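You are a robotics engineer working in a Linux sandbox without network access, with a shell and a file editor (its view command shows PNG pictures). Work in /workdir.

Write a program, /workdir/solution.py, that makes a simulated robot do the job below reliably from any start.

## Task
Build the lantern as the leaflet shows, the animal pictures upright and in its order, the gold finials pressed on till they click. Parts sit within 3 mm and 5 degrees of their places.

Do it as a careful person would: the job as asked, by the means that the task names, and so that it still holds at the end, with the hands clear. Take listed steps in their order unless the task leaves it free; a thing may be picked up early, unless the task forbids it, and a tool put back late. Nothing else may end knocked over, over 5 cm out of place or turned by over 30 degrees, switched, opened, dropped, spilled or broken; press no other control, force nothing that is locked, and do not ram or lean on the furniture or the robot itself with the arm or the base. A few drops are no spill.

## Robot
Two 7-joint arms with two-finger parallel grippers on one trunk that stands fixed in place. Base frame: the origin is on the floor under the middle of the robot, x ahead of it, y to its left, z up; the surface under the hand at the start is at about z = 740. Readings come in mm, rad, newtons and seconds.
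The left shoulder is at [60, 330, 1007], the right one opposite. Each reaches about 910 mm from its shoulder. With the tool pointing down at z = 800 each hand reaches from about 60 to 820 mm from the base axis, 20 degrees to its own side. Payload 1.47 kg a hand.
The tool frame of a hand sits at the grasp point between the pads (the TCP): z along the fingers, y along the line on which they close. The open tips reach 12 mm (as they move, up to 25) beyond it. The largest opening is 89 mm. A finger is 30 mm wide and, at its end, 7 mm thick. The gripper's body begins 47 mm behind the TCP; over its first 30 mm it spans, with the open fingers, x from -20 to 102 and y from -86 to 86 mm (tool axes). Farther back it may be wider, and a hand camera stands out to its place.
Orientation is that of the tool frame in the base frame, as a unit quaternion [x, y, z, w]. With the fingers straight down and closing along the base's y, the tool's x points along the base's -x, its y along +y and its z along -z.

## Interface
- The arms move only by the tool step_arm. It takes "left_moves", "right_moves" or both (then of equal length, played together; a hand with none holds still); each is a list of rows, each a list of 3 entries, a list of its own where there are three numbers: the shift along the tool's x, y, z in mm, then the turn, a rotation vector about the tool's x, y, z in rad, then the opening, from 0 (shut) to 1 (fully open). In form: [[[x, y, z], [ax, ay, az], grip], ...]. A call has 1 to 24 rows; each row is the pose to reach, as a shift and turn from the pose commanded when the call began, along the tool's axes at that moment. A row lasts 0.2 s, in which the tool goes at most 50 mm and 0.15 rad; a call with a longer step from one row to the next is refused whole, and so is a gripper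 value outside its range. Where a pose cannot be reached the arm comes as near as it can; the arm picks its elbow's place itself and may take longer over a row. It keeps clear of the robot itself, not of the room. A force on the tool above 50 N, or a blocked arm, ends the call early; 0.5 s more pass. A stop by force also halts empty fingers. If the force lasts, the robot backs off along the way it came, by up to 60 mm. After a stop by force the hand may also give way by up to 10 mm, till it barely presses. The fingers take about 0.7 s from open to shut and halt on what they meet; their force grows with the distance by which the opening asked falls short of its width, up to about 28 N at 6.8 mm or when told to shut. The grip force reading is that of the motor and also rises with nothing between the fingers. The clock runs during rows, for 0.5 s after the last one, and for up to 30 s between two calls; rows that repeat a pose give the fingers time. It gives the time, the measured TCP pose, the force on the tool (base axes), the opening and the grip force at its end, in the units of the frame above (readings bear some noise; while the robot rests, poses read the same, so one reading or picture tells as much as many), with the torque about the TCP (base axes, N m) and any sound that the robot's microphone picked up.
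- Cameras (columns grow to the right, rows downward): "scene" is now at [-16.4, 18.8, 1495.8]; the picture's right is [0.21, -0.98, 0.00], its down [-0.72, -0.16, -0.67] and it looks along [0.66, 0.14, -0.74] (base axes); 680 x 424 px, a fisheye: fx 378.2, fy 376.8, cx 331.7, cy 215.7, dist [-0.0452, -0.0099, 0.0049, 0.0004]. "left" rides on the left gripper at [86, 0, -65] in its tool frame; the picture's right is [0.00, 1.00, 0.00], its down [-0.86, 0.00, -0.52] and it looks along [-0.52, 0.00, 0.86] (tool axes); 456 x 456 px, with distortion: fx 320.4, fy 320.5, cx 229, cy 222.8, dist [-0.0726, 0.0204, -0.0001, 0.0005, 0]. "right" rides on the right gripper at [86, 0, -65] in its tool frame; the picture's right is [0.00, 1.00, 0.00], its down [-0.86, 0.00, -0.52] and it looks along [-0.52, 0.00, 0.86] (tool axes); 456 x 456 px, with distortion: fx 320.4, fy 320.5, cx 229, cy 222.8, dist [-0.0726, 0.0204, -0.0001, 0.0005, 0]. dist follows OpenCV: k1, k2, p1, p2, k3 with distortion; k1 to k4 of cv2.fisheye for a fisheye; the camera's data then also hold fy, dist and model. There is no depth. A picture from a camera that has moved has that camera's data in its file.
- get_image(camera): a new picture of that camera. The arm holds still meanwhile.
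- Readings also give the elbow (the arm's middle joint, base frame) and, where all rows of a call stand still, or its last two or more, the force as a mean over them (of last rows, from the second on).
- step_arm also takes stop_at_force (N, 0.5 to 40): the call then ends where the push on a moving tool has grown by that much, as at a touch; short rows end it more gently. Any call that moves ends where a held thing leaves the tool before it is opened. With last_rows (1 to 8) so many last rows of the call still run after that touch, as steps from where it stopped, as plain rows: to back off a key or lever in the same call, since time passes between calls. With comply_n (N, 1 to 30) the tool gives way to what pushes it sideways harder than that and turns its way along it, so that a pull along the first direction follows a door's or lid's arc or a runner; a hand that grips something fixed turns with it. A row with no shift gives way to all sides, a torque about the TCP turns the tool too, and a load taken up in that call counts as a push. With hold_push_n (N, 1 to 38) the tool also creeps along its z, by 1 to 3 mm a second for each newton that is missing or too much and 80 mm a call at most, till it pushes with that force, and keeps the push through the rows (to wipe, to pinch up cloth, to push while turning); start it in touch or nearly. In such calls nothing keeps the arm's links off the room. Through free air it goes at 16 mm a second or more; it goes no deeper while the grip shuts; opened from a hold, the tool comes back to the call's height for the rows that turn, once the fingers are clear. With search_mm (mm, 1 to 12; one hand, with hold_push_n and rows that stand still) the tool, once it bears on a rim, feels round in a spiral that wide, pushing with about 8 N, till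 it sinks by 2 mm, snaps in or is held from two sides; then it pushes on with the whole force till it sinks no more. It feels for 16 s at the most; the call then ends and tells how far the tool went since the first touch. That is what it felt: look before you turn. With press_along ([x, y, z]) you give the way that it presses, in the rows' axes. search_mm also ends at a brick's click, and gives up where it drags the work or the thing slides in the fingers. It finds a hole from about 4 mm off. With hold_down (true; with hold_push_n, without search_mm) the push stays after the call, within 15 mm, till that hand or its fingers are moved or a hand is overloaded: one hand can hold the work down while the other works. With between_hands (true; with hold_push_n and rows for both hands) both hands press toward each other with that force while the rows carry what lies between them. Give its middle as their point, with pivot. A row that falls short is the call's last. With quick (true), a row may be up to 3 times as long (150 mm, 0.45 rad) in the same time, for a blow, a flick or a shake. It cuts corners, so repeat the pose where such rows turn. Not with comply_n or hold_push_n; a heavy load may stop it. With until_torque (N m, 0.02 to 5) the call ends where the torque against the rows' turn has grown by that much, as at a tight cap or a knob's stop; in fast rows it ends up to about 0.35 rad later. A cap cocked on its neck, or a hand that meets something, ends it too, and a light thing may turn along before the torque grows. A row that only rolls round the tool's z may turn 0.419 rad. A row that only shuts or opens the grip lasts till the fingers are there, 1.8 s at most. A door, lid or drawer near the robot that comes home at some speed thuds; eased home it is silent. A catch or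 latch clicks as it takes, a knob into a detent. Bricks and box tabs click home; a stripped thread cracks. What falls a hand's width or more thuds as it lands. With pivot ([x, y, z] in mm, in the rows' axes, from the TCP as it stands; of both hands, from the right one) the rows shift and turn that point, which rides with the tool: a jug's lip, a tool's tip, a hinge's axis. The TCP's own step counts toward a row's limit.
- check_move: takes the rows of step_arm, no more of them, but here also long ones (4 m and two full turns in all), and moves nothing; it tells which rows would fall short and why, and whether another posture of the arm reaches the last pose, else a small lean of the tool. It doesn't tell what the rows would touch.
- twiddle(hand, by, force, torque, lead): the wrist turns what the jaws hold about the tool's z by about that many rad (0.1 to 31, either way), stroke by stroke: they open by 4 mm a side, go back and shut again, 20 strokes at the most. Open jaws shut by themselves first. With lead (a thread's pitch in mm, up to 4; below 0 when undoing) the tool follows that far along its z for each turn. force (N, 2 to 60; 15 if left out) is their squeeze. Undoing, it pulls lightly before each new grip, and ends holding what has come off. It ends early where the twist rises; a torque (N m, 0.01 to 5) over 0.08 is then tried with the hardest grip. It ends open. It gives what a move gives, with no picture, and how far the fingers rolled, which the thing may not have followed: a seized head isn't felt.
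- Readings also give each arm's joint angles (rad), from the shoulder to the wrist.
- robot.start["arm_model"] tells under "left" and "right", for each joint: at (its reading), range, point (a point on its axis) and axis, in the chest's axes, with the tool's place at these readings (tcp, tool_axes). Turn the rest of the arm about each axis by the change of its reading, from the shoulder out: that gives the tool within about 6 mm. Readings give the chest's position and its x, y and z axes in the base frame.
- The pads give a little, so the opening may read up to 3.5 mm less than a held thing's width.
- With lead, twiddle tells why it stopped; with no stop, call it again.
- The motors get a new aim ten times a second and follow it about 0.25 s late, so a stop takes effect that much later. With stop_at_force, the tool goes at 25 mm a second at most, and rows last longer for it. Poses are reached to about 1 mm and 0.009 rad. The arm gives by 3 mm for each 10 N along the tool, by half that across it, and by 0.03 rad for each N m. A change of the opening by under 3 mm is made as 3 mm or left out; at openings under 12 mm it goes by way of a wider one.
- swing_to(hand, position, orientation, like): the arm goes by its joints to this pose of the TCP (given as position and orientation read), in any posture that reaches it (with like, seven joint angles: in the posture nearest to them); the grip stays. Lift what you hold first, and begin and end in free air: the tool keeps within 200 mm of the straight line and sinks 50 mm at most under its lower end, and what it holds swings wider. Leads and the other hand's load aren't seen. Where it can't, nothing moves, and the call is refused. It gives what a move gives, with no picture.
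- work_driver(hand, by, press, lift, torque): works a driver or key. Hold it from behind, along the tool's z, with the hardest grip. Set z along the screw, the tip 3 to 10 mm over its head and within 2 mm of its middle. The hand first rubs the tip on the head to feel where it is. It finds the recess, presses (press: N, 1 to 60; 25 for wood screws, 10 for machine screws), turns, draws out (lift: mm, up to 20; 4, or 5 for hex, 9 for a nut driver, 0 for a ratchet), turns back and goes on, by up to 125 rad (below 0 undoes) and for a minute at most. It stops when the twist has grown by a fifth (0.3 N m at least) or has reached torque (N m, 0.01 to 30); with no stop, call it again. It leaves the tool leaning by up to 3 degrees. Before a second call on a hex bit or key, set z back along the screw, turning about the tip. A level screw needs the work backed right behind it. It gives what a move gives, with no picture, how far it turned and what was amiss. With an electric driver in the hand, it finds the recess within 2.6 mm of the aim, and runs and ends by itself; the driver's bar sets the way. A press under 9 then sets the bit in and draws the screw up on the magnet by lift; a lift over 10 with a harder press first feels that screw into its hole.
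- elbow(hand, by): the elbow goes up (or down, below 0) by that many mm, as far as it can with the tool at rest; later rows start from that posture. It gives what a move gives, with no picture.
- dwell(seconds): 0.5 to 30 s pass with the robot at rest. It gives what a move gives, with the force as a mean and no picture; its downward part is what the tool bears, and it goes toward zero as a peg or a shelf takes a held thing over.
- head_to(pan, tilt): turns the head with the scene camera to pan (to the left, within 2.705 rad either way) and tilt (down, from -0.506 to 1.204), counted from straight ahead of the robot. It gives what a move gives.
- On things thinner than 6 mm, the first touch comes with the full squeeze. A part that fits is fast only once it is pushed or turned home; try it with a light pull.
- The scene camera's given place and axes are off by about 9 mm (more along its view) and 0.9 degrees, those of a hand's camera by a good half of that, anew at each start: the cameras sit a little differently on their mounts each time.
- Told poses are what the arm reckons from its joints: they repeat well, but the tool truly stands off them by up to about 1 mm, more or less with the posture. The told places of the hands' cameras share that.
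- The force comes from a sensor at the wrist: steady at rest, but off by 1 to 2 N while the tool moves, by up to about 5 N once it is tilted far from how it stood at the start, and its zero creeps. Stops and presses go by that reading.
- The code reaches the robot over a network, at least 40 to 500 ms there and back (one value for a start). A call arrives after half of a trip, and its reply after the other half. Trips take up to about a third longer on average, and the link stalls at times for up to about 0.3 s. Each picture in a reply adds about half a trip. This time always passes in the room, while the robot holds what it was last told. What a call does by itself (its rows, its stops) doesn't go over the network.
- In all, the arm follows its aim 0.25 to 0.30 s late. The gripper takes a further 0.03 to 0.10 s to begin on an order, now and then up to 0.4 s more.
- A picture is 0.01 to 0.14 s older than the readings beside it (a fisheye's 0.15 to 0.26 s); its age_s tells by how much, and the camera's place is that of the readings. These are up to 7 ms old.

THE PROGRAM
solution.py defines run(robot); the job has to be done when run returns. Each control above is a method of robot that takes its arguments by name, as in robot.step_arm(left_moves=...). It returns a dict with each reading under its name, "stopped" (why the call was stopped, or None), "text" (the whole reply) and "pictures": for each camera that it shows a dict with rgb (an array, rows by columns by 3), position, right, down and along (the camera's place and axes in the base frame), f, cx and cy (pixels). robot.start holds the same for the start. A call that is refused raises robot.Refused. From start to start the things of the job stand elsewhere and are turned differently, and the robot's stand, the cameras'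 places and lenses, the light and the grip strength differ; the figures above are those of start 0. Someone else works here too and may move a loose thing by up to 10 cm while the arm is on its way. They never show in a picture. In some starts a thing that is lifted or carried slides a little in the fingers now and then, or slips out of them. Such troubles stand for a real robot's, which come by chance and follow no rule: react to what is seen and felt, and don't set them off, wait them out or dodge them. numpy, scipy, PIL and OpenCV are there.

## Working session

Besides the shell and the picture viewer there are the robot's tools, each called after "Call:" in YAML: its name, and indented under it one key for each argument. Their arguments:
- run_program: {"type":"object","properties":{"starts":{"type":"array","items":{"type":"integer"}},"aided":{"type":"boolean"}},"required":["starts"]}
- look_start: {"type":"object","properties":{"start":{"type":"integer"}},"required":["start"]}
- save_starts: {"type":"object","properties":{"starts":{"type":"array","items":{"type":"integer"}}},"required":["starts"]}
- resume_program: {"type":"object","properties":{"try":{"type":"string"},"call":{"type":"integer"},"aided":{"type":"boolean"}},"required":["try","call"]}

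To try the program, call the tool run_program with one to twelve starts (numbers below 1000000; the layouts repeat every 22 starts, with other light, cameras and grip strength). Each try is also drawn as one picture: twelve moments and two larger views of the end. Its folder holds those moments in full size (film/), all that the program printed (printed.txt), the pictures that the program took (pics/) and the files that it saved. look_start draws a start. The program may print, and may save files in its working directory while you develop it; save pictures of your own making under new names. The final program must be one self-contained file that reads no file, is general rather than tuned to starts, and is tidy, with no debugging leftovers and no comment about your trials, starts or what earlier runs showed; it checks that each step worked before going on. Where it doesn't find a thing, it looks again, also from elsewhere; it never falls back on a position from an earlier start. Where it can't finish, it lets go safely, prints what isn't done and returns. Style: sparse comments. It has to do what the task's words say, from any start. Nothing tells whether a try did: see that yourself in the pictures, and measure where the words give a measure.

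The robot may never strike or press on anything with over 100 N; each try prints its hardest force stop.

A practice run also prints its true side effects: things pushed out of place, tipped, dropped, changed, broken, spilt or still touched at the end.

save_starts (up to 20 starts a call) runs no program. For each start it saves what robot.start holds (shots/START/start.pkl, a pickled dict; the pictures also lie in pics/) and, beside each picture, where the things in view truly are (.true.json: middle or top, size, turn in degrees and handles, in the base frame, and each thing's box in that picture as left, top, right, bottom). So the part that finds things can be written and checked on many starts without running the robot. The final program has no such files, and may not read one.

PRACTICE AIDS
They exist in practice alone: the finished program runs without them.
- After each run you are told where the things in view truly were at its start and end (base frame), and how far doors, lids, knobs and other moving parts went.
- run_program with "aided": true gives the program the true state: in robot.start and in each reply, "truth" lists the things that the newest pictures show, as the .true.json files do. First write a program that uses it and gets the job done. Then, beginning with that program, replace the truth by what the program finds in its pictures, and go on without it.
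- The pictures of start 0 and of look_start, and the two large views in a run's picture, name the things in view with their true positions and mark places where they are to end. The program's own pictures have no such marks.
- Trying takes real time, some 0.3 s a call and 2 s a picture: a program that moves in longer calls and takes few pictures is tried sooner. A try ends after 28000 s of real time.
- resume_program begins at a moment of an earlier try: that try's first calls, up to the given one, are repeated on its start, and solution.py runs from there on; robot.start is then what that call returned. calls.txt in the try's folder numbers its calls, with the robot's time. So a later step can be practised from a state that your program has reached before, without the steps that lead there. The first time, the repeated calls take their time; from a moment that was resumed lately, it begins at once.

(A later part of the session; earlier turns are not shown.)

```bash
cd /workdir && ls && wc -l *.py && cat a_core.py
```

```text
a_core.py
b_vision.py
c_models.py
cal0.pkl
cam.py
dev.py
e1.py
e2.py
e3.py
e4.py
e5.py
e6.py
e7.py
kin0.py
lg.sh
lib0.py
mk.sh
montage.py
pics
runs
shots
solution.py
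start0
t2.py
t3.py
t_base.py
t_cal.py
t_col.py
t_leaf.py
t_meas.py
t_q.py
t_reach.py
t_rect.py
t_show.py
x_util.py
  269 a_core.py
  301 b_vision.py
    9 c_models.py
   10 cam.py
   22 dev.py
   44 e1.py
   40 e2.py
   18 e3.py
   36 e4.py
   34 e5.py
   30 e6.py
   41 e7.py
   16 kin0.py
   31 lib0.py
   14 montage.py
  683 solution.py
   13 t2.py
    7 t3.py
   21 t_base.py
   29 t_cal.py
   13 t_col.py
    9 t_leaf.py
   49 t_meas.py
   11 t_q.py
   16 t_reach.py
   12 t_rect.py
   10 t_show.py
   63 x_util.py
 1851 total
import cv2
import numpy as np
from scipy.spatial.transform import Rotation

TABLE = 740.0
FULL_GAP = 89.0
EX, EY, EZ = np.eye(3)
DOWN = np.diag([-1.0, 1.0, -1.0])
rad = np.radians


class Trouble(Exception):
    """A step did not work and may be tried again."""


class Lost(Trouble):
    """The held part left the fingers."""


# ---------------------------------------------------------------- geometry

def vec(*v):
    return np.array(v, float)


def norm(v):
    return float(np.sqrt(np.dot(v, v)))


def unit(v):
    return np.asarray(v, float) / norm(v)


def cross(a, b):
    return vec(a[1] * b[2] - a[2] * b[1], a[2] * b[0] - a[0] * b[2], a[0] * b[1] - a[1] * b[0])


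def rot(v):
    return cv2.Rodrigues(np.asarray(v, float))[0]


def rotvec(R):
    return Rotation.from_matrix(R).as_rotvec()


def wrap(a, period=2 * np.pi):
    return (a + period / 2) % period - period / 2


def angle(a, b):
    return float(np.arctan2(norm(cross(a, b)), np.dot(a, b)))


def align(a, b):
    """Rotation vector of the shortest turn that takes direction a to b."""
    c = cross(a, b)
    return c / norm(c) * angle(a, b) if norm(c) > 1e-9 else np.zeros(3)


def heading(v):
    return float(np.arctan2(v[1], v[0]))


def pose(p=(0, 0, 0), R=None):
    T = np.eye(4)
    T[:3, 3] = p
    if R is not None:
        T[:3, :3] = R
    return T


def shift(x=0.0, y=0.0, z=0.0):
    return pose((x, y, z))


def turn(v):
    return pose(R=rot(v))


def level(p, yaw):
    return pose(p, rot(yaw * EZ))


def inv(T):
    return pose(-T[:3, :3].T @ T[:3, 3], T[:3, :3].T)


def apply(T, points):
    return np.asarray(points, float) @ T[:3, :3].T + T[:3, 3]


def pos(T):
    return T[:3, 3].copy()


def yaw_of(T):
    return heading(T[:3, 0])


def tilt_of(T):
    return angle(T[:3, 2], EZ)


def raised(T, dz):
    return shift(z=dz) @ T


def from_above(p, yaw, pitch=0.0, roll=0.0):
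    """Tool pose with the camera side toward yaw; pitch > 0 lifts the camera side."""
    return pose(p, rot((yaw + np.pi) * EZ) @ DOWN @ rot(pitch * EY) @ rot(roll * EX))


def between(A, B, n, laps=0):
    """n poses from A to B; the spin about the tool's axis takes `laps` extra turns."""
    lean_a, lean_b = align(-EZ, A[:3, 2]), align(-EZ, B[:3, 2])
    spin_a = heading(rot(-lean_a) @ A[:3, 0])
    spin = wrap(heading(rot(-lean_b) @ B[:3, 0]) - spin_a) + 2 * np.pi * laps
    return [pose(pos(A) + (pos(B) - pos(A)) * s,
                 rot(lean_a + (lean_b - lean_a) * s) @ rot((spin_a + spin * s + np.pi) * EZ) @ DOWN)
            for s in np.arange(1, n + 1) / n]


def apart(A, B):
    return norm(pos(A) - pos(B)), norm(rotvec(A[:3, :3].T @ B[:3, :3]))


# ---------------------------------------------------------------- arms

class Chain:
    """Forward and inverse kinematics of one arm."""

    def __init__(self, model, chest):
        self.at = np.array(model['at'])
        self.low, self.high = np.array(model['range']).T
        self.points = np.array(model['point']) + chest
        self.axes = np.array([unit(a) for a in model['axis']])
        self.tool = pose(np.array(model['tcp']) + chest, rot(rotvec(np.array(model['tool_axes']).T)))
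        self.shoulder = self.points[0]
        self.hand = np.sign(self.axes[0][2])

    def forward(self, q):
        R, t = np.eye(3), np.zeros(3)
        points, axes = np.empty((7, 3)), np.empty((7, 3))
        for i in range(7):
            points[i], axes[i] = R @ self.points[i] + t, R @ self.axes[i]
            R = R @ rot(self.axes[i] * (q[i] - self.at[i]))
            t = points[i] - R @ self.points[i]
        return pose(t, R) @ self.tool, points, axes

    def solve(self, T, q, steps=25):
        """Joint angles for T with the elbow up, the last joint unbounded; None if out of reach."""
        q = np.array(q, float)
        for i in range(steps):
            now, points, axes = self.forward(q)
            e = np.r_[(pos(T) - pos(now)) / 300, cv2.Rodrigues(T[:3, :3] @ now[:3, :3].T)[0].ravel()]
            if norm(e) < 1e-3 and i > 1:
                return q
            J = np.vstack([np.cross(axes, pos(now) - points).T / 300, axes.T])
            back = J.T @ np.linalg.inv(J @ J.T + 1e-4 * np.eye(6))
            relax = np.zeros(7)
            relax[2] = -0.5 * q[2] * (i < 8)
            dq = back @ (e - J @ relax) + relax
            q += dq * min(1.0, 0.6 / (np.abs(dq).max() + 1e-9))
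            q[:6] = np.clip(q[:6], self.low[:6] + 0.03, self.high[:6] - 0.03)
            q[3] = max(q[3], 0.62)
        return None

    def posture(self, T):
        """The usual posture for T, or None."""
        out = pos(T) - 250 * T[:3, 2] - self.shoulder
        if norm(out) > 730:
            return None
        q = vec(self.hand * heading(out), 0.3, 0, 1.6, 0, 1.25, 0)
        now = self.forward(q)[0]
        q[6] = -self.hand * wrap(heading(rot(-align(-EZ, T[:3, 2])) @ T[:3, 0]) - yaw_of(now))
        q = self.solve(T, q)
        if q is not None:
            q[6] = wrap(q[6])
        return q


class Arm:
    def __init__(self, bot, name):
        start = bot.robot.start
        self.bot, self.name = bot, name
        self.chain = Chain(start['arm_model'][name], np.array(start['chest position']))
        self.read(start)
        self.aim = self.at
        self.opening = min(FULL_GAP, self.gap)

    def read(self, reply):
        self.at = pose(reply[self.name + '_position'],
                       Rotation.from_quat(reply[self.name + '_orientation']).as_matrix())
        self.q = np.array(reply[self.name + '_joint angles'])
        self.gap = reply[self.name + '_finger_gap']
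        self.force = np.array(reply[self.name + '_force'])
        self.moment = np.array(reply[self.name + '_moment'])

    def send(self, poses, **options):
        """One step_arm call through absolute poses."""
        steps = [inv(self.aim) @ T for T in poses]
        grip = float(np.clip(self.opening / FULL_GAP, 0, 1))
        rows = [[pos(S).tolist(), rotvec(S[:3, :3]).tolist(), grip] for S in steps]
        reply = self.bot.call('step_arm', **{self.name + '_moves': rows}, **options)
        free = not options and not reply['stopped'] and norm(self.force) < 2
        self.aim = self.at if free or reply['stopped'] or apart(self.at, poses[-1])[0] > 12 else poses[-1]
        return reply

    def path(self, A, B, q, step):
        """Poses from A to B, turning the way that keeps the last joint in range."""
        best = None
        for laps in (0, 1, -1):
            probe = [A] + between(A, B, 8, laps)
            n = max(1, int(np.ceil(max(norm(pos(B) - pos(A)) / step,
                                       8 * max(apart(a, b)[1] for a, b in zip(probe, probe[1:])) / 0.135))))
            poses = between(A, B, n, laps)
            track, worst = q, 0.0
            for T in poses[2::3] + poses[-1:]:
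                found = self.chain.solve(T, track)
                track = track if found is None else found
                worst = max(worst, abs(track[6]))
            if best is None or worst < best[0] - 0.3:
                best = worst, poses, track
            if worst < np.pi:
                break
        return best[1], best[2]

    def move(self, *goals, step=45.0, opening=None):
        """Go through the goals in straight lines."""
        if opening is not None:
            self.opening = opening
        poses, here, q = [], self.aim, self.q
        for goal in goals:
            part, q = self.path(here, goal, q, step)
            poses += part
            here = goal
        while poses:
            batch, poses = poses[:24], poses[24:]
            reply = self.send(batch)
            miss = apart(self.at, batch[-1])
            if reply['stopped'] or miss[0] > 4 or miss[1] > 0.04:
                raise Trouble('%s arm did not get there: %s' % (
                    self.name, reply['stopped'] or '%.0f mm short' % miss[0]))

    def swing(self, T, q=None):
        q = self.chain.posture(T) if q is None else q
        reply = self.bot.call('swing_to', hand=self.name, position=pos(T).tolist(), like=q.tolist(),
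                              orientation=Rotation.from_matrix(T[:3, :3]).as_quat().tolist())
        self.aim = T
        return reply

    def grip(self, opening):
        self.opening = opening
        self.send([self.aim])
        return self.gap


class Bot:
    def __init__(self, robot):
        self.robot = robot
        self.left, self.right = Arm(self, 'left'), Arm(self, 'right')
        self.arms = self.left, self.right

    def call(self, name, **arguments):
        reply = getattr(self.robot, name)(**arguments)
        if 'left_position' in reply:
            for arm in self.arms:
                arm.read(reply)
        return reply
```

```bash
cd /workdir && cat b_vision.py c_models.py x_util.py
```

```text
# ---------------------------------------------------------------- pictures

class View:
    """A picture, with the pose its camera was told to have and a correction to it."""

    def __init__(self, picture, fix=None, wood=None):
        self.rgb = np.asarray(picture['rgb'], np.float32)
        axes = np.column_stack([picture['right'], picture['down'], picture['along']])
        self.told = pose(picture['position'], rot(rotvec(axes)))
        self.T = self.told if fix is None else self.told @ fix
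        self.focal = vec(picture['f'], picture.get('fy', picture['f']))
        self.centre = vec(picture['cx'], picture['cy'])
        self.dist = np.r_[picture.get('dist', []), np.zeros(5)][:5]
        self.fisheye = picture.get('model') == 'fisheye'
        self.size = self.rgb.shape[1::-1]
        self.blind = np.zeros(self.rgb.shape[:2], np.uint8)
        self.wood = wood
        self.channels = {}

    def pixels(self, P):
        """Pixels of points given in the camera's frame."""
        xy = P[:, :2] / np.maximum(P[:, 2:], 1.0)
        r2 = (xy ** 2).sum(1, keepdims=True) + 1e-12
        k = self.dist
        if self.fisheye:
            t2 = np.arctan(np.sqrt(r2)) ** 2
            xy = xy * np.sqrt(t2 / r2) * (1 + t2 * (k[0] + t2 * (k[1] + t2 * (k[2] + t2 * k[3]))))
        else:
            r2 = np.minimum(r2, 1.5)
            xy = (xy * (1 + r2 * (k[0] + r2 * (k[1] + r2 * k[4])) + 2 * (k[2] * xy[:, 1:] + k[3] * xy[:, :1]))
                  + r2 * vec(k[3], k[2]))
        return xy * self.focal + self.centre

    def project(self, points):
        return self.pixels(apply(inv(self.T), np.reshape(points, (-1, 3))))

    def rays(self, uv):
        K = np.array([[self.focal[0], 0, self.centre[0]], [0, self.focal[1], self.centre[1]], [0, 0, 1]])
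        uv = np.array(uv, float).reshape(-1, 1, 2)
        xy = cv2.fisheye.undistortPoints(uv, K, self.dist[:4]) if self.fisheye else cv2.undistortPoints(uv, K, self.dist)
        return np.c_[xy.reshape(-1, 2), np.ones(len(uv))] @ self.T[:3, :3].T

    def on_level(self, uv, z):
        d = self.rays(uv)
        return pos(self.T) + d * (z - self.T[2, 3]) / np.minimum(d[:, 2:], -1e-3)

    def inside(self, uv, margin=0):
        return ((uv >= margin) & (uv <= np.array(self.size) - 1 - margin)).all(-1)

    def paint(self, M, shape, canvas=None):
        """Mask of a shape whose pose in the camera's frame is M."""
        canvas = np.zeros_like(self.blind) if canvas is None else canvas
        for solid in shape.solids:
            P = apply(M, shape.points[solid])
            if P[:, 2].min() > 5:
                corners = cv2.convexHull(np.clip(self.pixels(P) * 8, -3e4, 3e4).astype(np.int32))
                cv2.fillConvexPoly(canvas, corners, 1, shift=3)
        return canvas

    def cover(self, things, grow=3):
        """Mask of things given as (shape, pose in the base frame)."""
        canvas = np.zeros_like(self.blind)
        for shape, T in things:
            self.paint(inv(self.T) @ T, shape, canvas)
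        return cv2.dilate(canvas, np.ones((2 * grow + 1,) * 2, np.uint8))

    def channel(self, name):
        """A picture that is near 1 on things of that colour and near 0 on the table."""
        if name not in self.channels:
            self.channels[name] = self.compute(name).astype(np.float32)
        return self.channels[name]

    def tones(self):
        """Red over green, green over blue and lightness, as logarithms."""
        r, g, b = np.log(cv2.GaussianBlur(self.rgb, (0, 0), 0.7) + 6).transpose(2, 0, 1)
        return np.stack([r - g, g - b, (r + g + b) / 3], -1)

    def wood_tone(self):
        tones = self.tones()[::3, ::3].reshape(-1, 3)
        wooden = (np.abs(tones[:, 0] - 0.28) < 0.17) & (np.abs(tones[:, 1] - 0.46) < 0.24) & (tones[:, 2] > 3.6)
        return np.median(tones[wooden], 0) if wooden.mean() > 0.05 else vec(0.24, 0.42, 4.5)

    def compute(self, name):
        if self.wood is None:
            self.wood = self.wood_tone()
        if name == 'tones':
            return self.tones() - self.wood
        rg, gb, light = self.channel('tones').transpose(2, 0, 1)
        if name == 'dark':
            return (1 - np.exp(light)) / 0.55
        if name == 'hole':
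            return -light
        if name == 'stain':
            return np.minimum(-gb / 0.35, 1) - np.maximum(light + 0.15, 0) / 0.3 - np.maximum(-rg - 0.3, 0) / 0.2
        if name == 'red':
            return rg / 0.65
        if name == 'gold':
            return (gb - 2 * np.maximum(rg - 0.3, 0)) / 0.6
        if name == 'rabbit':
            return (gb - 1.5 * rg) / 0.6
        if name == 'cat':
            return (gb + 1.5 * np.minimum(rg, 0.9 - 2 * rg)) / 0.9
        if name == 'dog':
            return (-gb - 0.35 - np.maximum(rg + 0.3, 0) * 2) / 0.6
        if name == 'bear':
            return (-gb - 0.35 + np.minimum(rg + 0.15, 0) * 2) / 0.55
        if name == 'green':
            return (-rg - 0.1 + np.minimum(gb + 0.5, 0) * 2) / 0.5
        if name == 'pale':
            return (-rg - gb) / 0.55 + np.minimum(light + 0.3, 0) / 0.3 + np.minimum(gb + 0.55, 0) / 0.1
        raise KeyError(name)


class Shape:
    """Convex solids whose outline is looked for, and rims of holes in faces that look up."""

    def __init__(self, colour, solids, rims=(), rim_colour='hole'):
        self.colour, self.rim_colour = colour, rim_colour
        groups = [np.asarray(g, float) for g in list(solids) + list(rims)]
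        self.points = np.vstack(groups)
        ends = np.cumsum([0] + [len(g) for g in groups])
        index = [np.arange(a, b) for a, b in zip(ends, ends[1:])]
        self.solids, self.rims = index[:len(solids)], index[len(solids):]


def box(x, y, z):
    return np.array([(a, b, c) for a in x for b in y for c in z], float)


def lathe(profile, sides=32):
    t = (np.arange(sides) + 0.5) * 2 * np.pi / sides
    return np.vstack([np.c_[r * np.cos(t), r * np.sin(t), np.full(sides, z)] for r, z in profile])


def square(half, z):
    return np.array([(half, half, z), (-half, half, z), (-half, -half, z), (half, -half, z)], float)


def rounded(half, radius, levels):
    t = np.linspace(0, np.pi / 2, 6)
    arc = np.c_[np.cos(t), np.sin(t)] * radius + half - radius
    ring = np.vstack([arc * s for s in ((1, 1), (-1, 1), (-1, -1), (1, -1))])
    return np.vstack([np.c_[ring, np.full(len(ring), z)] for z in levels])


def along_loop(view, P, loop, spacing):
    """Evenly spaced points of a closed loop: their two corners, blend and outward pixel normal."""
    uv = view.pixels(P[loop])
    edge = np.roll(uv, -1, 0) - uv
    length = np.hypot(*edge.T) + 1e-9
    ends = np.cumsum(length)
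    count = int(min(ends[-1] / spacing, 600))
    at = (np.arange(count) + 0.5) * ends[-1] / max(count, 1)
    k = np.searchsorted(ends, at)
    part = 1 - (ends[k] - at) / length[k]
    a, b = loop[k], np.roll(loop, -1)[k]
    blend = part * P[a, 2] / (part * P[a, 2] + (1 - part) * P[b, 2])
    side = np.sign((uv[:, 0] * edge[:, 1] - uv[:, 1] * edge[:, 0]).sum())
    return a, b, blend, side * np.c_[edge[k, 1], -edge[k, 0]] / length[k, None]


def find_edges(image, uv, normal, reach):
    """Where along each normal the image falls most steeply, and by how much."""
    steps = np.arange(-reach - 1.5, reach + 1.6, 0.5)
    side = np.c_[-normal[:, 1], normal[:, 0]]
    profile = 0
    for k in (-1, 0, 1):
        at = ((uv + k * side)[:, None] + normal[:, None] * steps[None, :, None]).astype(np.float32)
        profile = profile + cv2.remap(image, at[..., 0], at[..., 1], cv2.INTER_CUBIC,
                                      borderMode=cv2.BORDER_REPLICATE) / 3
    fall, steps = profile[:, :-4] - profile[:, 4:], steps[2:-2]
    peak = (fall[:, 1:-1] >= fall[:, :-2]) & (fall[:, 1:-1] >= fall[:, 2:])
    k = np.argmax(peak * fall[:, 1:-1] * np.exp(-0.5 * (steps[1:-1] / reach) ** 2), 1) + 1
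    rows = np.arange(len(uv))
    a, b, c = fall[rows, k - 1], fall[rows, k], fall[rows, k + 1]
    return steps[k] + 0.25 * np.clip((a - c) / np.minimum(a - 2 * b + c, -1e-6), -1, 1), b * peak[rows, k - 1]


class Edges:
    """The edges of a shape that a view should show, and where they were found."""

    def __init__(self, view, M, shape, hidden, reach):
        P = apply(M, shape.points)
        own = view.paint(M, shape)
        loops = [(s[cv2.convexHull((P[s, :2] / P[s, 2:]).astype(np.float32), returnPoints=False).ravel()], True)
                 for s in shape.solids if P[s, 2].min() > 5]
        loops += [(r, False) for r in shape.rims if P[r, 2].min() > 5]
        found = [np.zeros((0, 8))]
        for loop, outer in loops:
            a, b, blend, normal = along_loop(view, P, loop, 2.0)
            uv = view.pixels(P[a] + (P[b] - P[a]) * blend[:, None])
            keep = np.flatnonzero(view.inside(uv, 5))
            u, v = np.rint(uv[keep] + 2.0 * outer * normal[keep]).astype(int).T
            keep = keep[(view.blind[v, u] | hidden[v, u] | own[v, u] * outer) == 0]
            if len(keep):
                image = view.channel(shape.colour if outer else shape.rim_colour)
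                offset, strength = find_edges(image, uv[keep], normal[keep], reach)
                place = (uv[keep] * normal[keep]).sum(1) + offset
                found.append(np.c_[a[keep], b[keep], blend[keep], normal[keep], place, strength, np.full(len(keep), outer)])
        found = np.vstack(found)
        self.a, self.b = found[:, :2].T.astype(int)
        self.blend, self.normal, self.place = found[:, 2:3], found[:, 3:5], found[:, 5]
        self.weight = np.clip((found[:, 6] - 0.06) / 0.14, 0, 1) * (0.5 + 0.5 * found[:, 7])

    def errors(self, view, M, shape):
        points = shape.points[self.a] + (shape.points[self.b] - shape.points[self.a]) * self.blend
        return (view.pixels(apply(M, points)) * self.normal).sum(1) - self.place


class Fit:
    """Adjusts x, zero beforehand give or take sigma, till the shapes of scene(x) lie on the pictures' edges.

    scene(x) lists (view, shape's pose in the camera's frame, shape, mask of what hides it).
    """

    def __init__(self, scene, sigma, reaches=(10, 7, 5, 3, 2, 2)):
        sigma = np.asarray(sigma, float)
        x = np.zeros(len(sigma))
        for reach in reaches:
            edges = [Edges(*term, reach) for term in scene(x * sigma)]
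            weight = np.concatenate([e.weight for e in edges])

            def errors(y):
                return np.concatenate([e.errors(*term[:3]) for e, term in zip(edges, scene(y * sigma))])

            e = errors(x)
            J = np.column_stack([(errors(x + 0.01 * d) - e) / 0.01 for d in np.eye(len(x))])
            dx = np.zeros(len(x))
            for scale in (0.7 * reach, 0.4 * reach, 0.2 * reach, 0.2 * reach):
                w = weight / (1 + ((e + J @ dx) / scale) ** 2) ** 2
                H = J.T @ (J * w[:, None]) + np.eye(len(x))
                dx = -np.linalg.solve(H, J.T @ (w * e) + x)
            x += dx
        self.x = x * sigma
        self.spread = np.sqrt(np.diag(np.linalg.inv(H))) * sigma
        good = (np.abs(e + J @ dx) < 1.0) & (weight > 0.1)
        self.count = int(good.sum())
        self.score = self.count / max(len(good), 20)
        self.edges, self.residual = edges, e + J @ dx


def nudge(x):
    return pose(x[:3], rot(x[3:6]))


def search(view, shape, z, yaws, region, hidden=None, colour=None, least=0.3):
    """Poses of an upright shape at height z that match the picture, best first, with their scores."""
    seen = 1.0 - (view.blind if hidden is None else view.blind | hidden).astype(np.float32)
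    image = np.clip(view.channel(colour or shape.colour), 0, 1) * seen
    anchor = shape.points.mean(0)[2]
    found = []
    v, u = np.nonzero(cv2.blur(image, (3, 3)) > 0.5)
    if not len(u):
        return found
    places = view.on_level(np.c_[u, v], z + anchor)
    cell = max(40.0, 0.8 * np.ptp(shape.points, axis=0)[:2].max())
    keys, counts = np.unique(np.floor(places[region(places), :2] / cell), axis=0, return_counts=True)
    for key in keys[counts >= 4]:
        seed = np.r_[(key + 0.5) * cell, z]
        corners = view.project(seed + anchor * EZ + square(0.75 * cell, 0))
        middle = view.project(seed + anchor * EZ)[0]
        span = np.minimum(np.ceil(np.abs(corners - middle).max(0)), 150).astype(int)
        for yaw in yaws:
            M = inv(view.T) @ level(seed, yaw)
            P = apply(M, shape.points)
            uv = view.pixels(P)
            if P[:, 2].min() < 20 or np.ptp(uv, axis=0).max() > 500:
                continue
            score, offset = correlate(image, seen, [uv[s] for s in shape.solids], [uv[r] for r in shape.rims], span)
            place = view.on_level(middle + offset, z + anchor)
            if score > least and region(place)[0]:
                found.append((score, level(place[0] - anchor * EZ, yaw)))
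    best = []
    for score, T in sorted(found, key=lambda f: -f[0]):
        if all(norm(pos(T) - pos(other)) > 0.6 * cell for _, other in best):
            best.append((score, T))
    return best


def correlate(image, seen, solids, holes, span):
    """The shift of an outline, up to span pixels, with most of the image inside and least around it."""
    corners = np.vstack(solids)
    ring = int(np.clip(np.ptp(corners, axis=0).min() / 4, 3, 8))
    low = np.floor(corners.min(0)).astype(int) - ring - 1
    size = np.ceil(corners.max(0)).astype(int) + ring + 2 - low
    inner = np.zeros(size[::-1], np.uint8)
    for value, group in ((1, solids), (0, holes)):
        for uv in group:
            cv2.fillConvexPoly(inner, cv2.convexHull(np.rint((uv - low) * 8).astype(np.int32)), value, shift=3)
    outer = cv2.dilate(inner, np.ones((2 * ring + 1,) * 2, np.uint8)) - inner
    move = np.array([[1, 0, span[0] - low[0]], [0, 1, span[1] - low[1]]], float)
    window = [cv2.warpAffine(i, move, tuple(int(n) for n in size + 2 * span)) for i in (image, seen)]
    means = []
    for mask, least in ((inner, 0.75), (outer, 0.1)):
        mask = mask.astype(np.float32) / max(int(mask.sum()), 1)
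        total, share = (cv2.matchTemplate(w, mask, cv2.TM_CCORR) for w in window)
        means.append(total / np.maximum(share, least))
    _, score, _, at = cv2.minMaxLoc(means[0] - means[1])
    return score, np.array(at) - span


# ---------------------------------------------------------------- the parts

PITCH = 52.0
DECK = 28.5
CORNERS = ((1, 1), (1, -1), (-1, 1), (-1, -1))
BASE = Shape('dark', [rounded(73, 7, (10, DECK)), rounded(80, 10, (3.5, 10.5))],
             [square(6, DECK - 1) + (a * PITCH, b * PITCH, 0) for a, b in CORNERS])


import pickle
LOG=[]
class X:
    def __init__(s,robot):
        np.set_printoptions(precision=2,suppress=True,linewidth=150)
        if 'arm_model' not in robot.start:
            st=pickle.load(open('/workdir/shots/0/start.pkl','rb')); robot.start['arm_model']=st['arm_model']
        s.bot=Bot(robot); s.L,s.R=s.bot.arms; s.out=open('log.txt','w')
        orig=s.bot.call
        def call(name,**kw):
            r=orig(name,**kw)
            if name!='get_image':
                A=s.R if ('right_moves' in kw or kw.get('hand')=='right') else s.L
                opts={k:v for k,v in kw.items() if k not in('left_moves','right_moves','hand','position','orientation','like')}
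                s.P('  ',s.n,name,A.name,opts,'t',r['time_s'],'p',pos(A.at),'F',A.force,'M',A.moment,'gap',A.gap,r[A.name+'_grasp_force'],r['stopped'] or '',s.extra(r))
            s.n+=1
            return r
        s.n=1
        s.bot.call=call
    def extra(s,r):
        return ' | '.join(l for l in r['text'].split('\n') if l and not l.startswith(('left_','right_','time_s','chest','head')))[:400]
    def P(s,*a): print(*a,file=s.out,flush=True)
    def shot(s,cam,tag):
        s.bot.call('dwell',seconds=0.5)
        r=s.bot.call('get_image',camera=cam)
        A=s.R if cam=='right' else s.L
        LOG.append(dict(tag=tag,hand=cam,pic=r['pictures'][cam],at=A.at,q=A.q,gap=A.gap,L=s.L.at,R=s.R.at,gaps=(s.L.gap,s.R.gap),truth=r.get('truth')))
        pickle.dump(LOG,open('log.pkl','wb'))
        return r
    def truth(s,r,name):
        t=r['truth']; t=t['things'] if isinstance(t,dict) else t
        return [x for x in t if name in x['name']]
    def eye(s,t,d,yaw,pitch,roll=0,off=0):
        return from_above(t,rad(yaw),rad(pitch),rad(roll))@shift(-86+0.5175*d,off,65-0.8557*d)
    def settle(s,A,T,lead=(0,0,0)):
        cmd=T
        for i in range(2):
            A.send([cmd,cmd,cmd]); A.aim=cmd
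            e=apply(T,lead)-apply(A.at,lead); w=rotvec(T[:3,:3]@A.at[:3,:3].T)
            s.P('settle',e,np.degrees(w))
            if norm(e)<0.8: break
            cmd=shift(*e)@cmd
    def down(s,A,dz,force=6,row=3,d=-EZ):
        n=int(min(24,np.ceil(dz/row))); T=A.aim
        return A.send([shift(*(d*dz*k/n))@T for k in range(1,n+1)]+[shift(*(d*dz))@T]*(n<24),stop_at_force=force)
    def pick(s,A,G,opening,tag,up=70,back=None):
        A.grip(opening)
        pre=raised(G,up) if back is None else G@shift(z=-back)
        hi=raised(pre,max(0,1040-pre[2,3]))
        if A.chain.posture(hi) is None: hi=raised(pre,max(0,980-pre[2,3]))
        A.swing(hi); A.move(pre); s.shot(A.name,tag+' pre')
        A.aim=pre; d=pos(G)-pos(pre); s.down(A,norm(d),6,10,unit(d)); s.settle(A,G)
        A.grip(0); A.aim=G
        A.move(raised(G,40),step=10); A.move(hi); s.shot(A.name,tag+' held')
    def put(s,A,G,opening,tag,up=25,lead=(0,0,0),hi=1060,over=4,force=6):
        pre=raised(G,up); H=raised(pre,max(10,hi-pre[2,3]))
        A.swing(H); A.move(pre); s.settle(A,pre,lead); s.shot(A.name,tag+' above')
        z=A.aim
        r=s.down(A,up+over,force); s.P('>>>',tag,'short by',A.at[2,3]-G[2,3])
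        s.shot(A.name,tag+' in')
        A.grip(opening); A.grip(opening); A.move(raised(A.aim,60),step=15); s.shot(A.name,tag+' done'); A.move(H)
```

```bash
cd /workdir && ls runs && for d in runs/017*; do echo == $d; grep -E '^(EVENT|CARRY|TROUBLE|AFTER)' $d/log.txt | cut -c1-220 | head -40; done; cat e7.py
```

```text
003_start14
004_start0
005_start0
006_start0
007_start0
008_start0
009_start0
009_start14
009_start3
009_start9
010_start0
011_start0
012_start0
013_start0
014_start0
015_start0
016_start100
016_start101
016_start102
016_start103
016_start104
016_start105
016_start106
016_start107
017_start100
017_start101
017_start103
017_start104
017_start105
017_start106
== runs/017_start100
CARRY grooved post
CARRY grooved post
CARRY grooved post
CARRY rabbit pane
CARRY fret rail
CARRY dog pane
CARRY lantern roof
CARRY grooved post
CARRY grooved post
CARRY grooved post
EVENT moved before rabbit pane [567. 656. 794.] {'name': 'rabbit pane', 'centre': [559.0, 659.0, 794.0], 'size': [94.0, 3.0, 96.0], 'yaw': -92.0, 'tilt': 6, 'foot_top_z': [746.0, 842.0]}
CARRY fret rail
EVENT moved before dog pane [562. 536. 794.] {'name': 'dog pane', 'centre': [559.0, 537.0, 794.0], 'size': [94.0, 3.0, 96.0], 'yaw': -91.0, 'tilt': 0, 'foot_top_z': [746.0, 842.0]}
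CARRY lantern roof
== runs/017_start101
CARRY grooved post
EVENT lift grooved post d [-3.45  0.33 10.77] gap 18.0 18.0 {'name': 'grooved post', 'centre': [711.0, 379.0, 857.0], 'size': [18.0, 18.0, 158.0], 'yaw': -107.0, 'tilt': 0, 'foot_top_z': [778.0, 936.0]}
CARRY grooved post
EVENT back grooved post d [-0.94 -0.98  4.4 ] gap 18.0 18.0 {'name': 'grooved post', 'centre': [694.0, 331.0, 1021.0], 'size': [18.0, 18.0, 158.0], 'yaw': -108.0, 'tilt': 0, 'foot_top_z': [942.0, 1100.0]}
CARRY grooved post
EVENT swing grooved post d [0.6  0.59 2.85] gap 18.0 18.0 {'name': 'grooved post', 'centre': [400.0, 150.0, 1023.0], 'size': [18.0, 18.0, 158.0], 'yaw': -90.0, 'tilt': 0, 'foot_top_z': [944.0, 1102.0]}
CARRY rabbit pane
EVENT moved in approach fret rail [482.  -6. 751.] {'name': 'fret rail', 'centre': [523.0, 34.0, 751.0], 'size': [94.0, 12.0, 22.0], 'yaw': 12.0, 'tilt': 0, 'foot_top_z': [740.0, 762.0]}
EVENT moved before dog pane [588. 555. 794.] {'name': 'dog pane', 'centre': [585.0, 556.0, 794.0], 'size': [94.0, 3.0, 96.0], 'yaw': -113.0, 'tilt': 3, 'foot_top_z': [746.0, 842.0]}
CARRY lantern roof
CARRY grooved post
EVENT swing grooved post d [0.62 0.68 2.14] gap 18.0 18.0 {'name': 'grooved post', 'centre': [401.0, 151.0, 1025.0], 'size': [18.0, 18.0, 158.0], 'yaw': -90.0, 'tilt': 0, 'foot_top_z': [946.0, 1104.0]}
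CARRY grooved post
CARRY grooved post
EVENT moved before rabbit pane [636. 665. 794.] {'name': 'rabbit pane', 'centre': [631.0, 667.0, 794.0], 'size': [94.0, 3.0, 96.0], 'yaw': -113.0, 'tilt': 6, 'foot_top_z': [746.0, 842.0]}
EVENT moved before fret rail [482.  -6. 751.] {'name': 'fret rail', 'centre': [523.0, 34.0, 751.0], 'size': [94.0, 12.0, 22.0], 'yaw': 12.0, 'tilt': 0, 'foot_top_z': [740.0, 762.0]}
CARRY dog pane
CARRY lantern roof
== runs/017_start103
CARRY rabbit pane
CARRY dog pane
EVENT back dog pane d [ 0.69 -0.05  6.9 ] gap 2.8 2.8 {'name': 'dog pane', 'centre': [691.0, 439.0, 947.0], 'size': [94.0, 3.0, 96.0], 'yaw': -83.0, 'tilt': 1, 'foot_top_z': [898.0, 995.0]}
CARRY fret rail
CARRY lantern roof
EVENT moved before rabbit pane [677. 559. 794.] {'name': 'rabbit pane', 'centre': [672.0, 558.0, 794.0], 'size': [94.0, 3.0, 96.0], 'yaw': -84.0, 'tilt': 6, 'foot_top_z': [746.0, 842.0]}
EVENT moved before dog pane [691. 439. 794.] {'name': 'dog pane', 'centre': [686.0, 439.0, 794.0], 'size': [94.0, 3.0, 96.0], 'yaw': -84.0, 'tilt': 6, 'foot_top_z': [746.0, 842.0]}
CARRY fret rail
CARRY lantern roof
== runs/017_start104
CARRY grooved post
CARRY grooved post
CARRY grooved post
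CARRY grooved post
CARRY rabbit pane
CARRY dog pane
CARRY fret rail
CARRY lantern roof
CARRY grooved post
CARRY grooved post
CARRY grooved post
CARRY grooved post
EVENT moved before rabbit pane [642. 587. 794.] {'name': 'rabbit pane', 'centre': [637.0, 587.0, 794.0], 'size': [94.0, 3.0, 96.0], 'yaw': -87.0, 'tilt': 6, 'foot_top_z': [746.0, 842.0]}
EVENT moved before dog pane [647. 467. 794.] {'name': 'dog pane', 'centre': [651.0, 468.0, 794.0], 'size': [94.0, 3.0, 96.0], 'yaw': -87.0, 'tilt': 6, 'foot_top_z': [746.0, 842.0]}
CARRY fret rail
CARRY lantern roof
== runs/017_start105
CARRY electric candle
CARRY grooved post
CARRY grooved post
CARRY grooved post
CARRY grooved post
CARRY rabbit pane
CARRY dog pane
CARRY lantern roof
CARRY electric candle
CARRY grooved post
CARRY grooved post
CARRY grooved post
CARRY grooved post
EVENT moved before rabbit pane [652. 538. 794.] {'name': 'rabbit pane', 'centre': [647.0, 539.0, 794.0], 'size': [94.0, 3.0, 96.0], 'yaw': -92.0, 'tilt': 6, 'foot_top_z': [746.0, 842.0]}
CARRY dog pane
CARRY lantern roof
== runs/017_start106
CARRY electric candle
CARRY grooved post
CARRY grooved post
CARRY grooved post
CARRY grooved post
CARRY rabbit pane
CARRY dog pane
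CARRY lantern roof
CARRY electric candle
CARRY grooved post
CARRY grooved post
CARRY grooved post
CARRY grooved post
CARRY rabbit pane
EVENT moved before dog pane [642. 440. 794.] {'name': 'dog pane', 'centre': [637.0, 441.0, 794.0], 'size': [94.0, 3.0, 96.0], 'yaw': -95.0, 'tilt': 6, 'foot_top_z': [746.0, 842.0]}
CARRY lantern roof
def run(robot):
    x=X(robot); L,R,P=x.L,x.R,x.P
    things=robot.start['truth']; things=things['things'] if isinstance(things,dict) else things
    L.move(raised(L.aim,1060-L.aim[2,3]))
    R.move(raised(R.aim,1060-R.aim[2,3]))
    R.swing(from_above((420,-300,1060),rad(0)))
    def near(r,t,p):
        c=[u for u in x.truth(r,t['name'])]
        return min(c,key=lambda u:norm(np.array(u['centre'])-p)) if c else None
    def cam():
        x.bot.call('dwell',seconds=0.5); return x.bot.call('get_image',camera='left')
    for t in things+things:
        n=t['name']; c=np.array(t['centre'])
        spec={'grooved post':(54,90,15,32),'rabbit pane':(48,0,0,24),'dog pane':(48,0,0,24),'fret rail':(20,0,0,30),'electric candle':(22,0,0,60),'lantern roof':(38,0,0,45)}.get(n)
        if spec is None or np.hypot(c[0]-60,c[1]-330)>670: continue
        if n=='fret rail' and c[0]>560 or c[1]<-60: continue
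        def G_(t):
            yaw=rad(t['yaw']+spec[1]) if n!='electric candle' else 0
            if not spec[2]: yaw=wrap(yaw-heading(c-vec(60,330,0)),np.pi)+heading(c-vec(60,330,0))
            return from_above(np.array(t['centre'])+(0,0,spec[0]),yaw,rad(spec[2]))
        G=G_(t); hi=raised(G,1000-G[2,3]+(80 if 'post' in n else 0))
        if L.chain.posture(hi) is None: continue
        try:
            L.grip(spec[3]); L.swing(hi); u=near(cam(),t,c)
            if u is None or norm(np.array(u['centre'])-c)>3: P('EVENT moved before',n,c,u); t['centre']=u['centre'] if u else t['centre']; continue
            L.move(raised(G,50)); u=near(cam(),t,c)
            if u is None or norm(np.array(u['centre'])-c)>3: P('EVENT moved in approach',n,c,u); L.move(hi); continue
            G=G_(u); L.move(G); L.grip(0); u0=near(cam(),t,c); rel=apply(inv(L.at),u0['centre']); gap=L.gap
            P('CARRY',n)
            def chk(tag):
                r=cam(); u=near(r,t,apply(L.at,rel))
                d=None if u is None else apply(inv(L.at),u['centre'])-rel
                if d is None or norm(d)>2.2 or abs(L.gap-gap)>1.5:
                    P('EVENT',tag,n,'d',d,'gap',gap,L.gap,u); x.shot('left',tag); x.shot('scene',tag)
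                    if d is None or norm(d)>15 or abs(L.gap-gap)>1.5: raise Lost(tag)
                    rel[:]=rel+d
            L.move(raised(G,40),step=10); chk('lift'); L.move(hi); chk('up')
            L.swing(from_above((400,150,1080),rad(0),rad(spec[2]))); chk('swing'); L.swing(hi); chk('back')
            Gd=shift(*(np.array(u0['centre'])-apply(G,rel)))@G; L.move(raised(Gd,30)); chk('down'); x.down(L,31,5); L.grip(spec[3]); L.grip(spec[3]); L.move(hi)
        except (Trouble,robot.Refused) as e:
            P('TROUBLE',e); x.bot.call('dwell',seconds=2); r=x.shot('scene','after'); P('AFTER',[(u['centre'],u['yaw'],u['tilt']) for u in x.truth(r,n)]); r=x.shot('left','after'); P('AFTER',[(u['centre'],u['yaw'],u['tilt']) for u in x.truth(r,n)]); return
```

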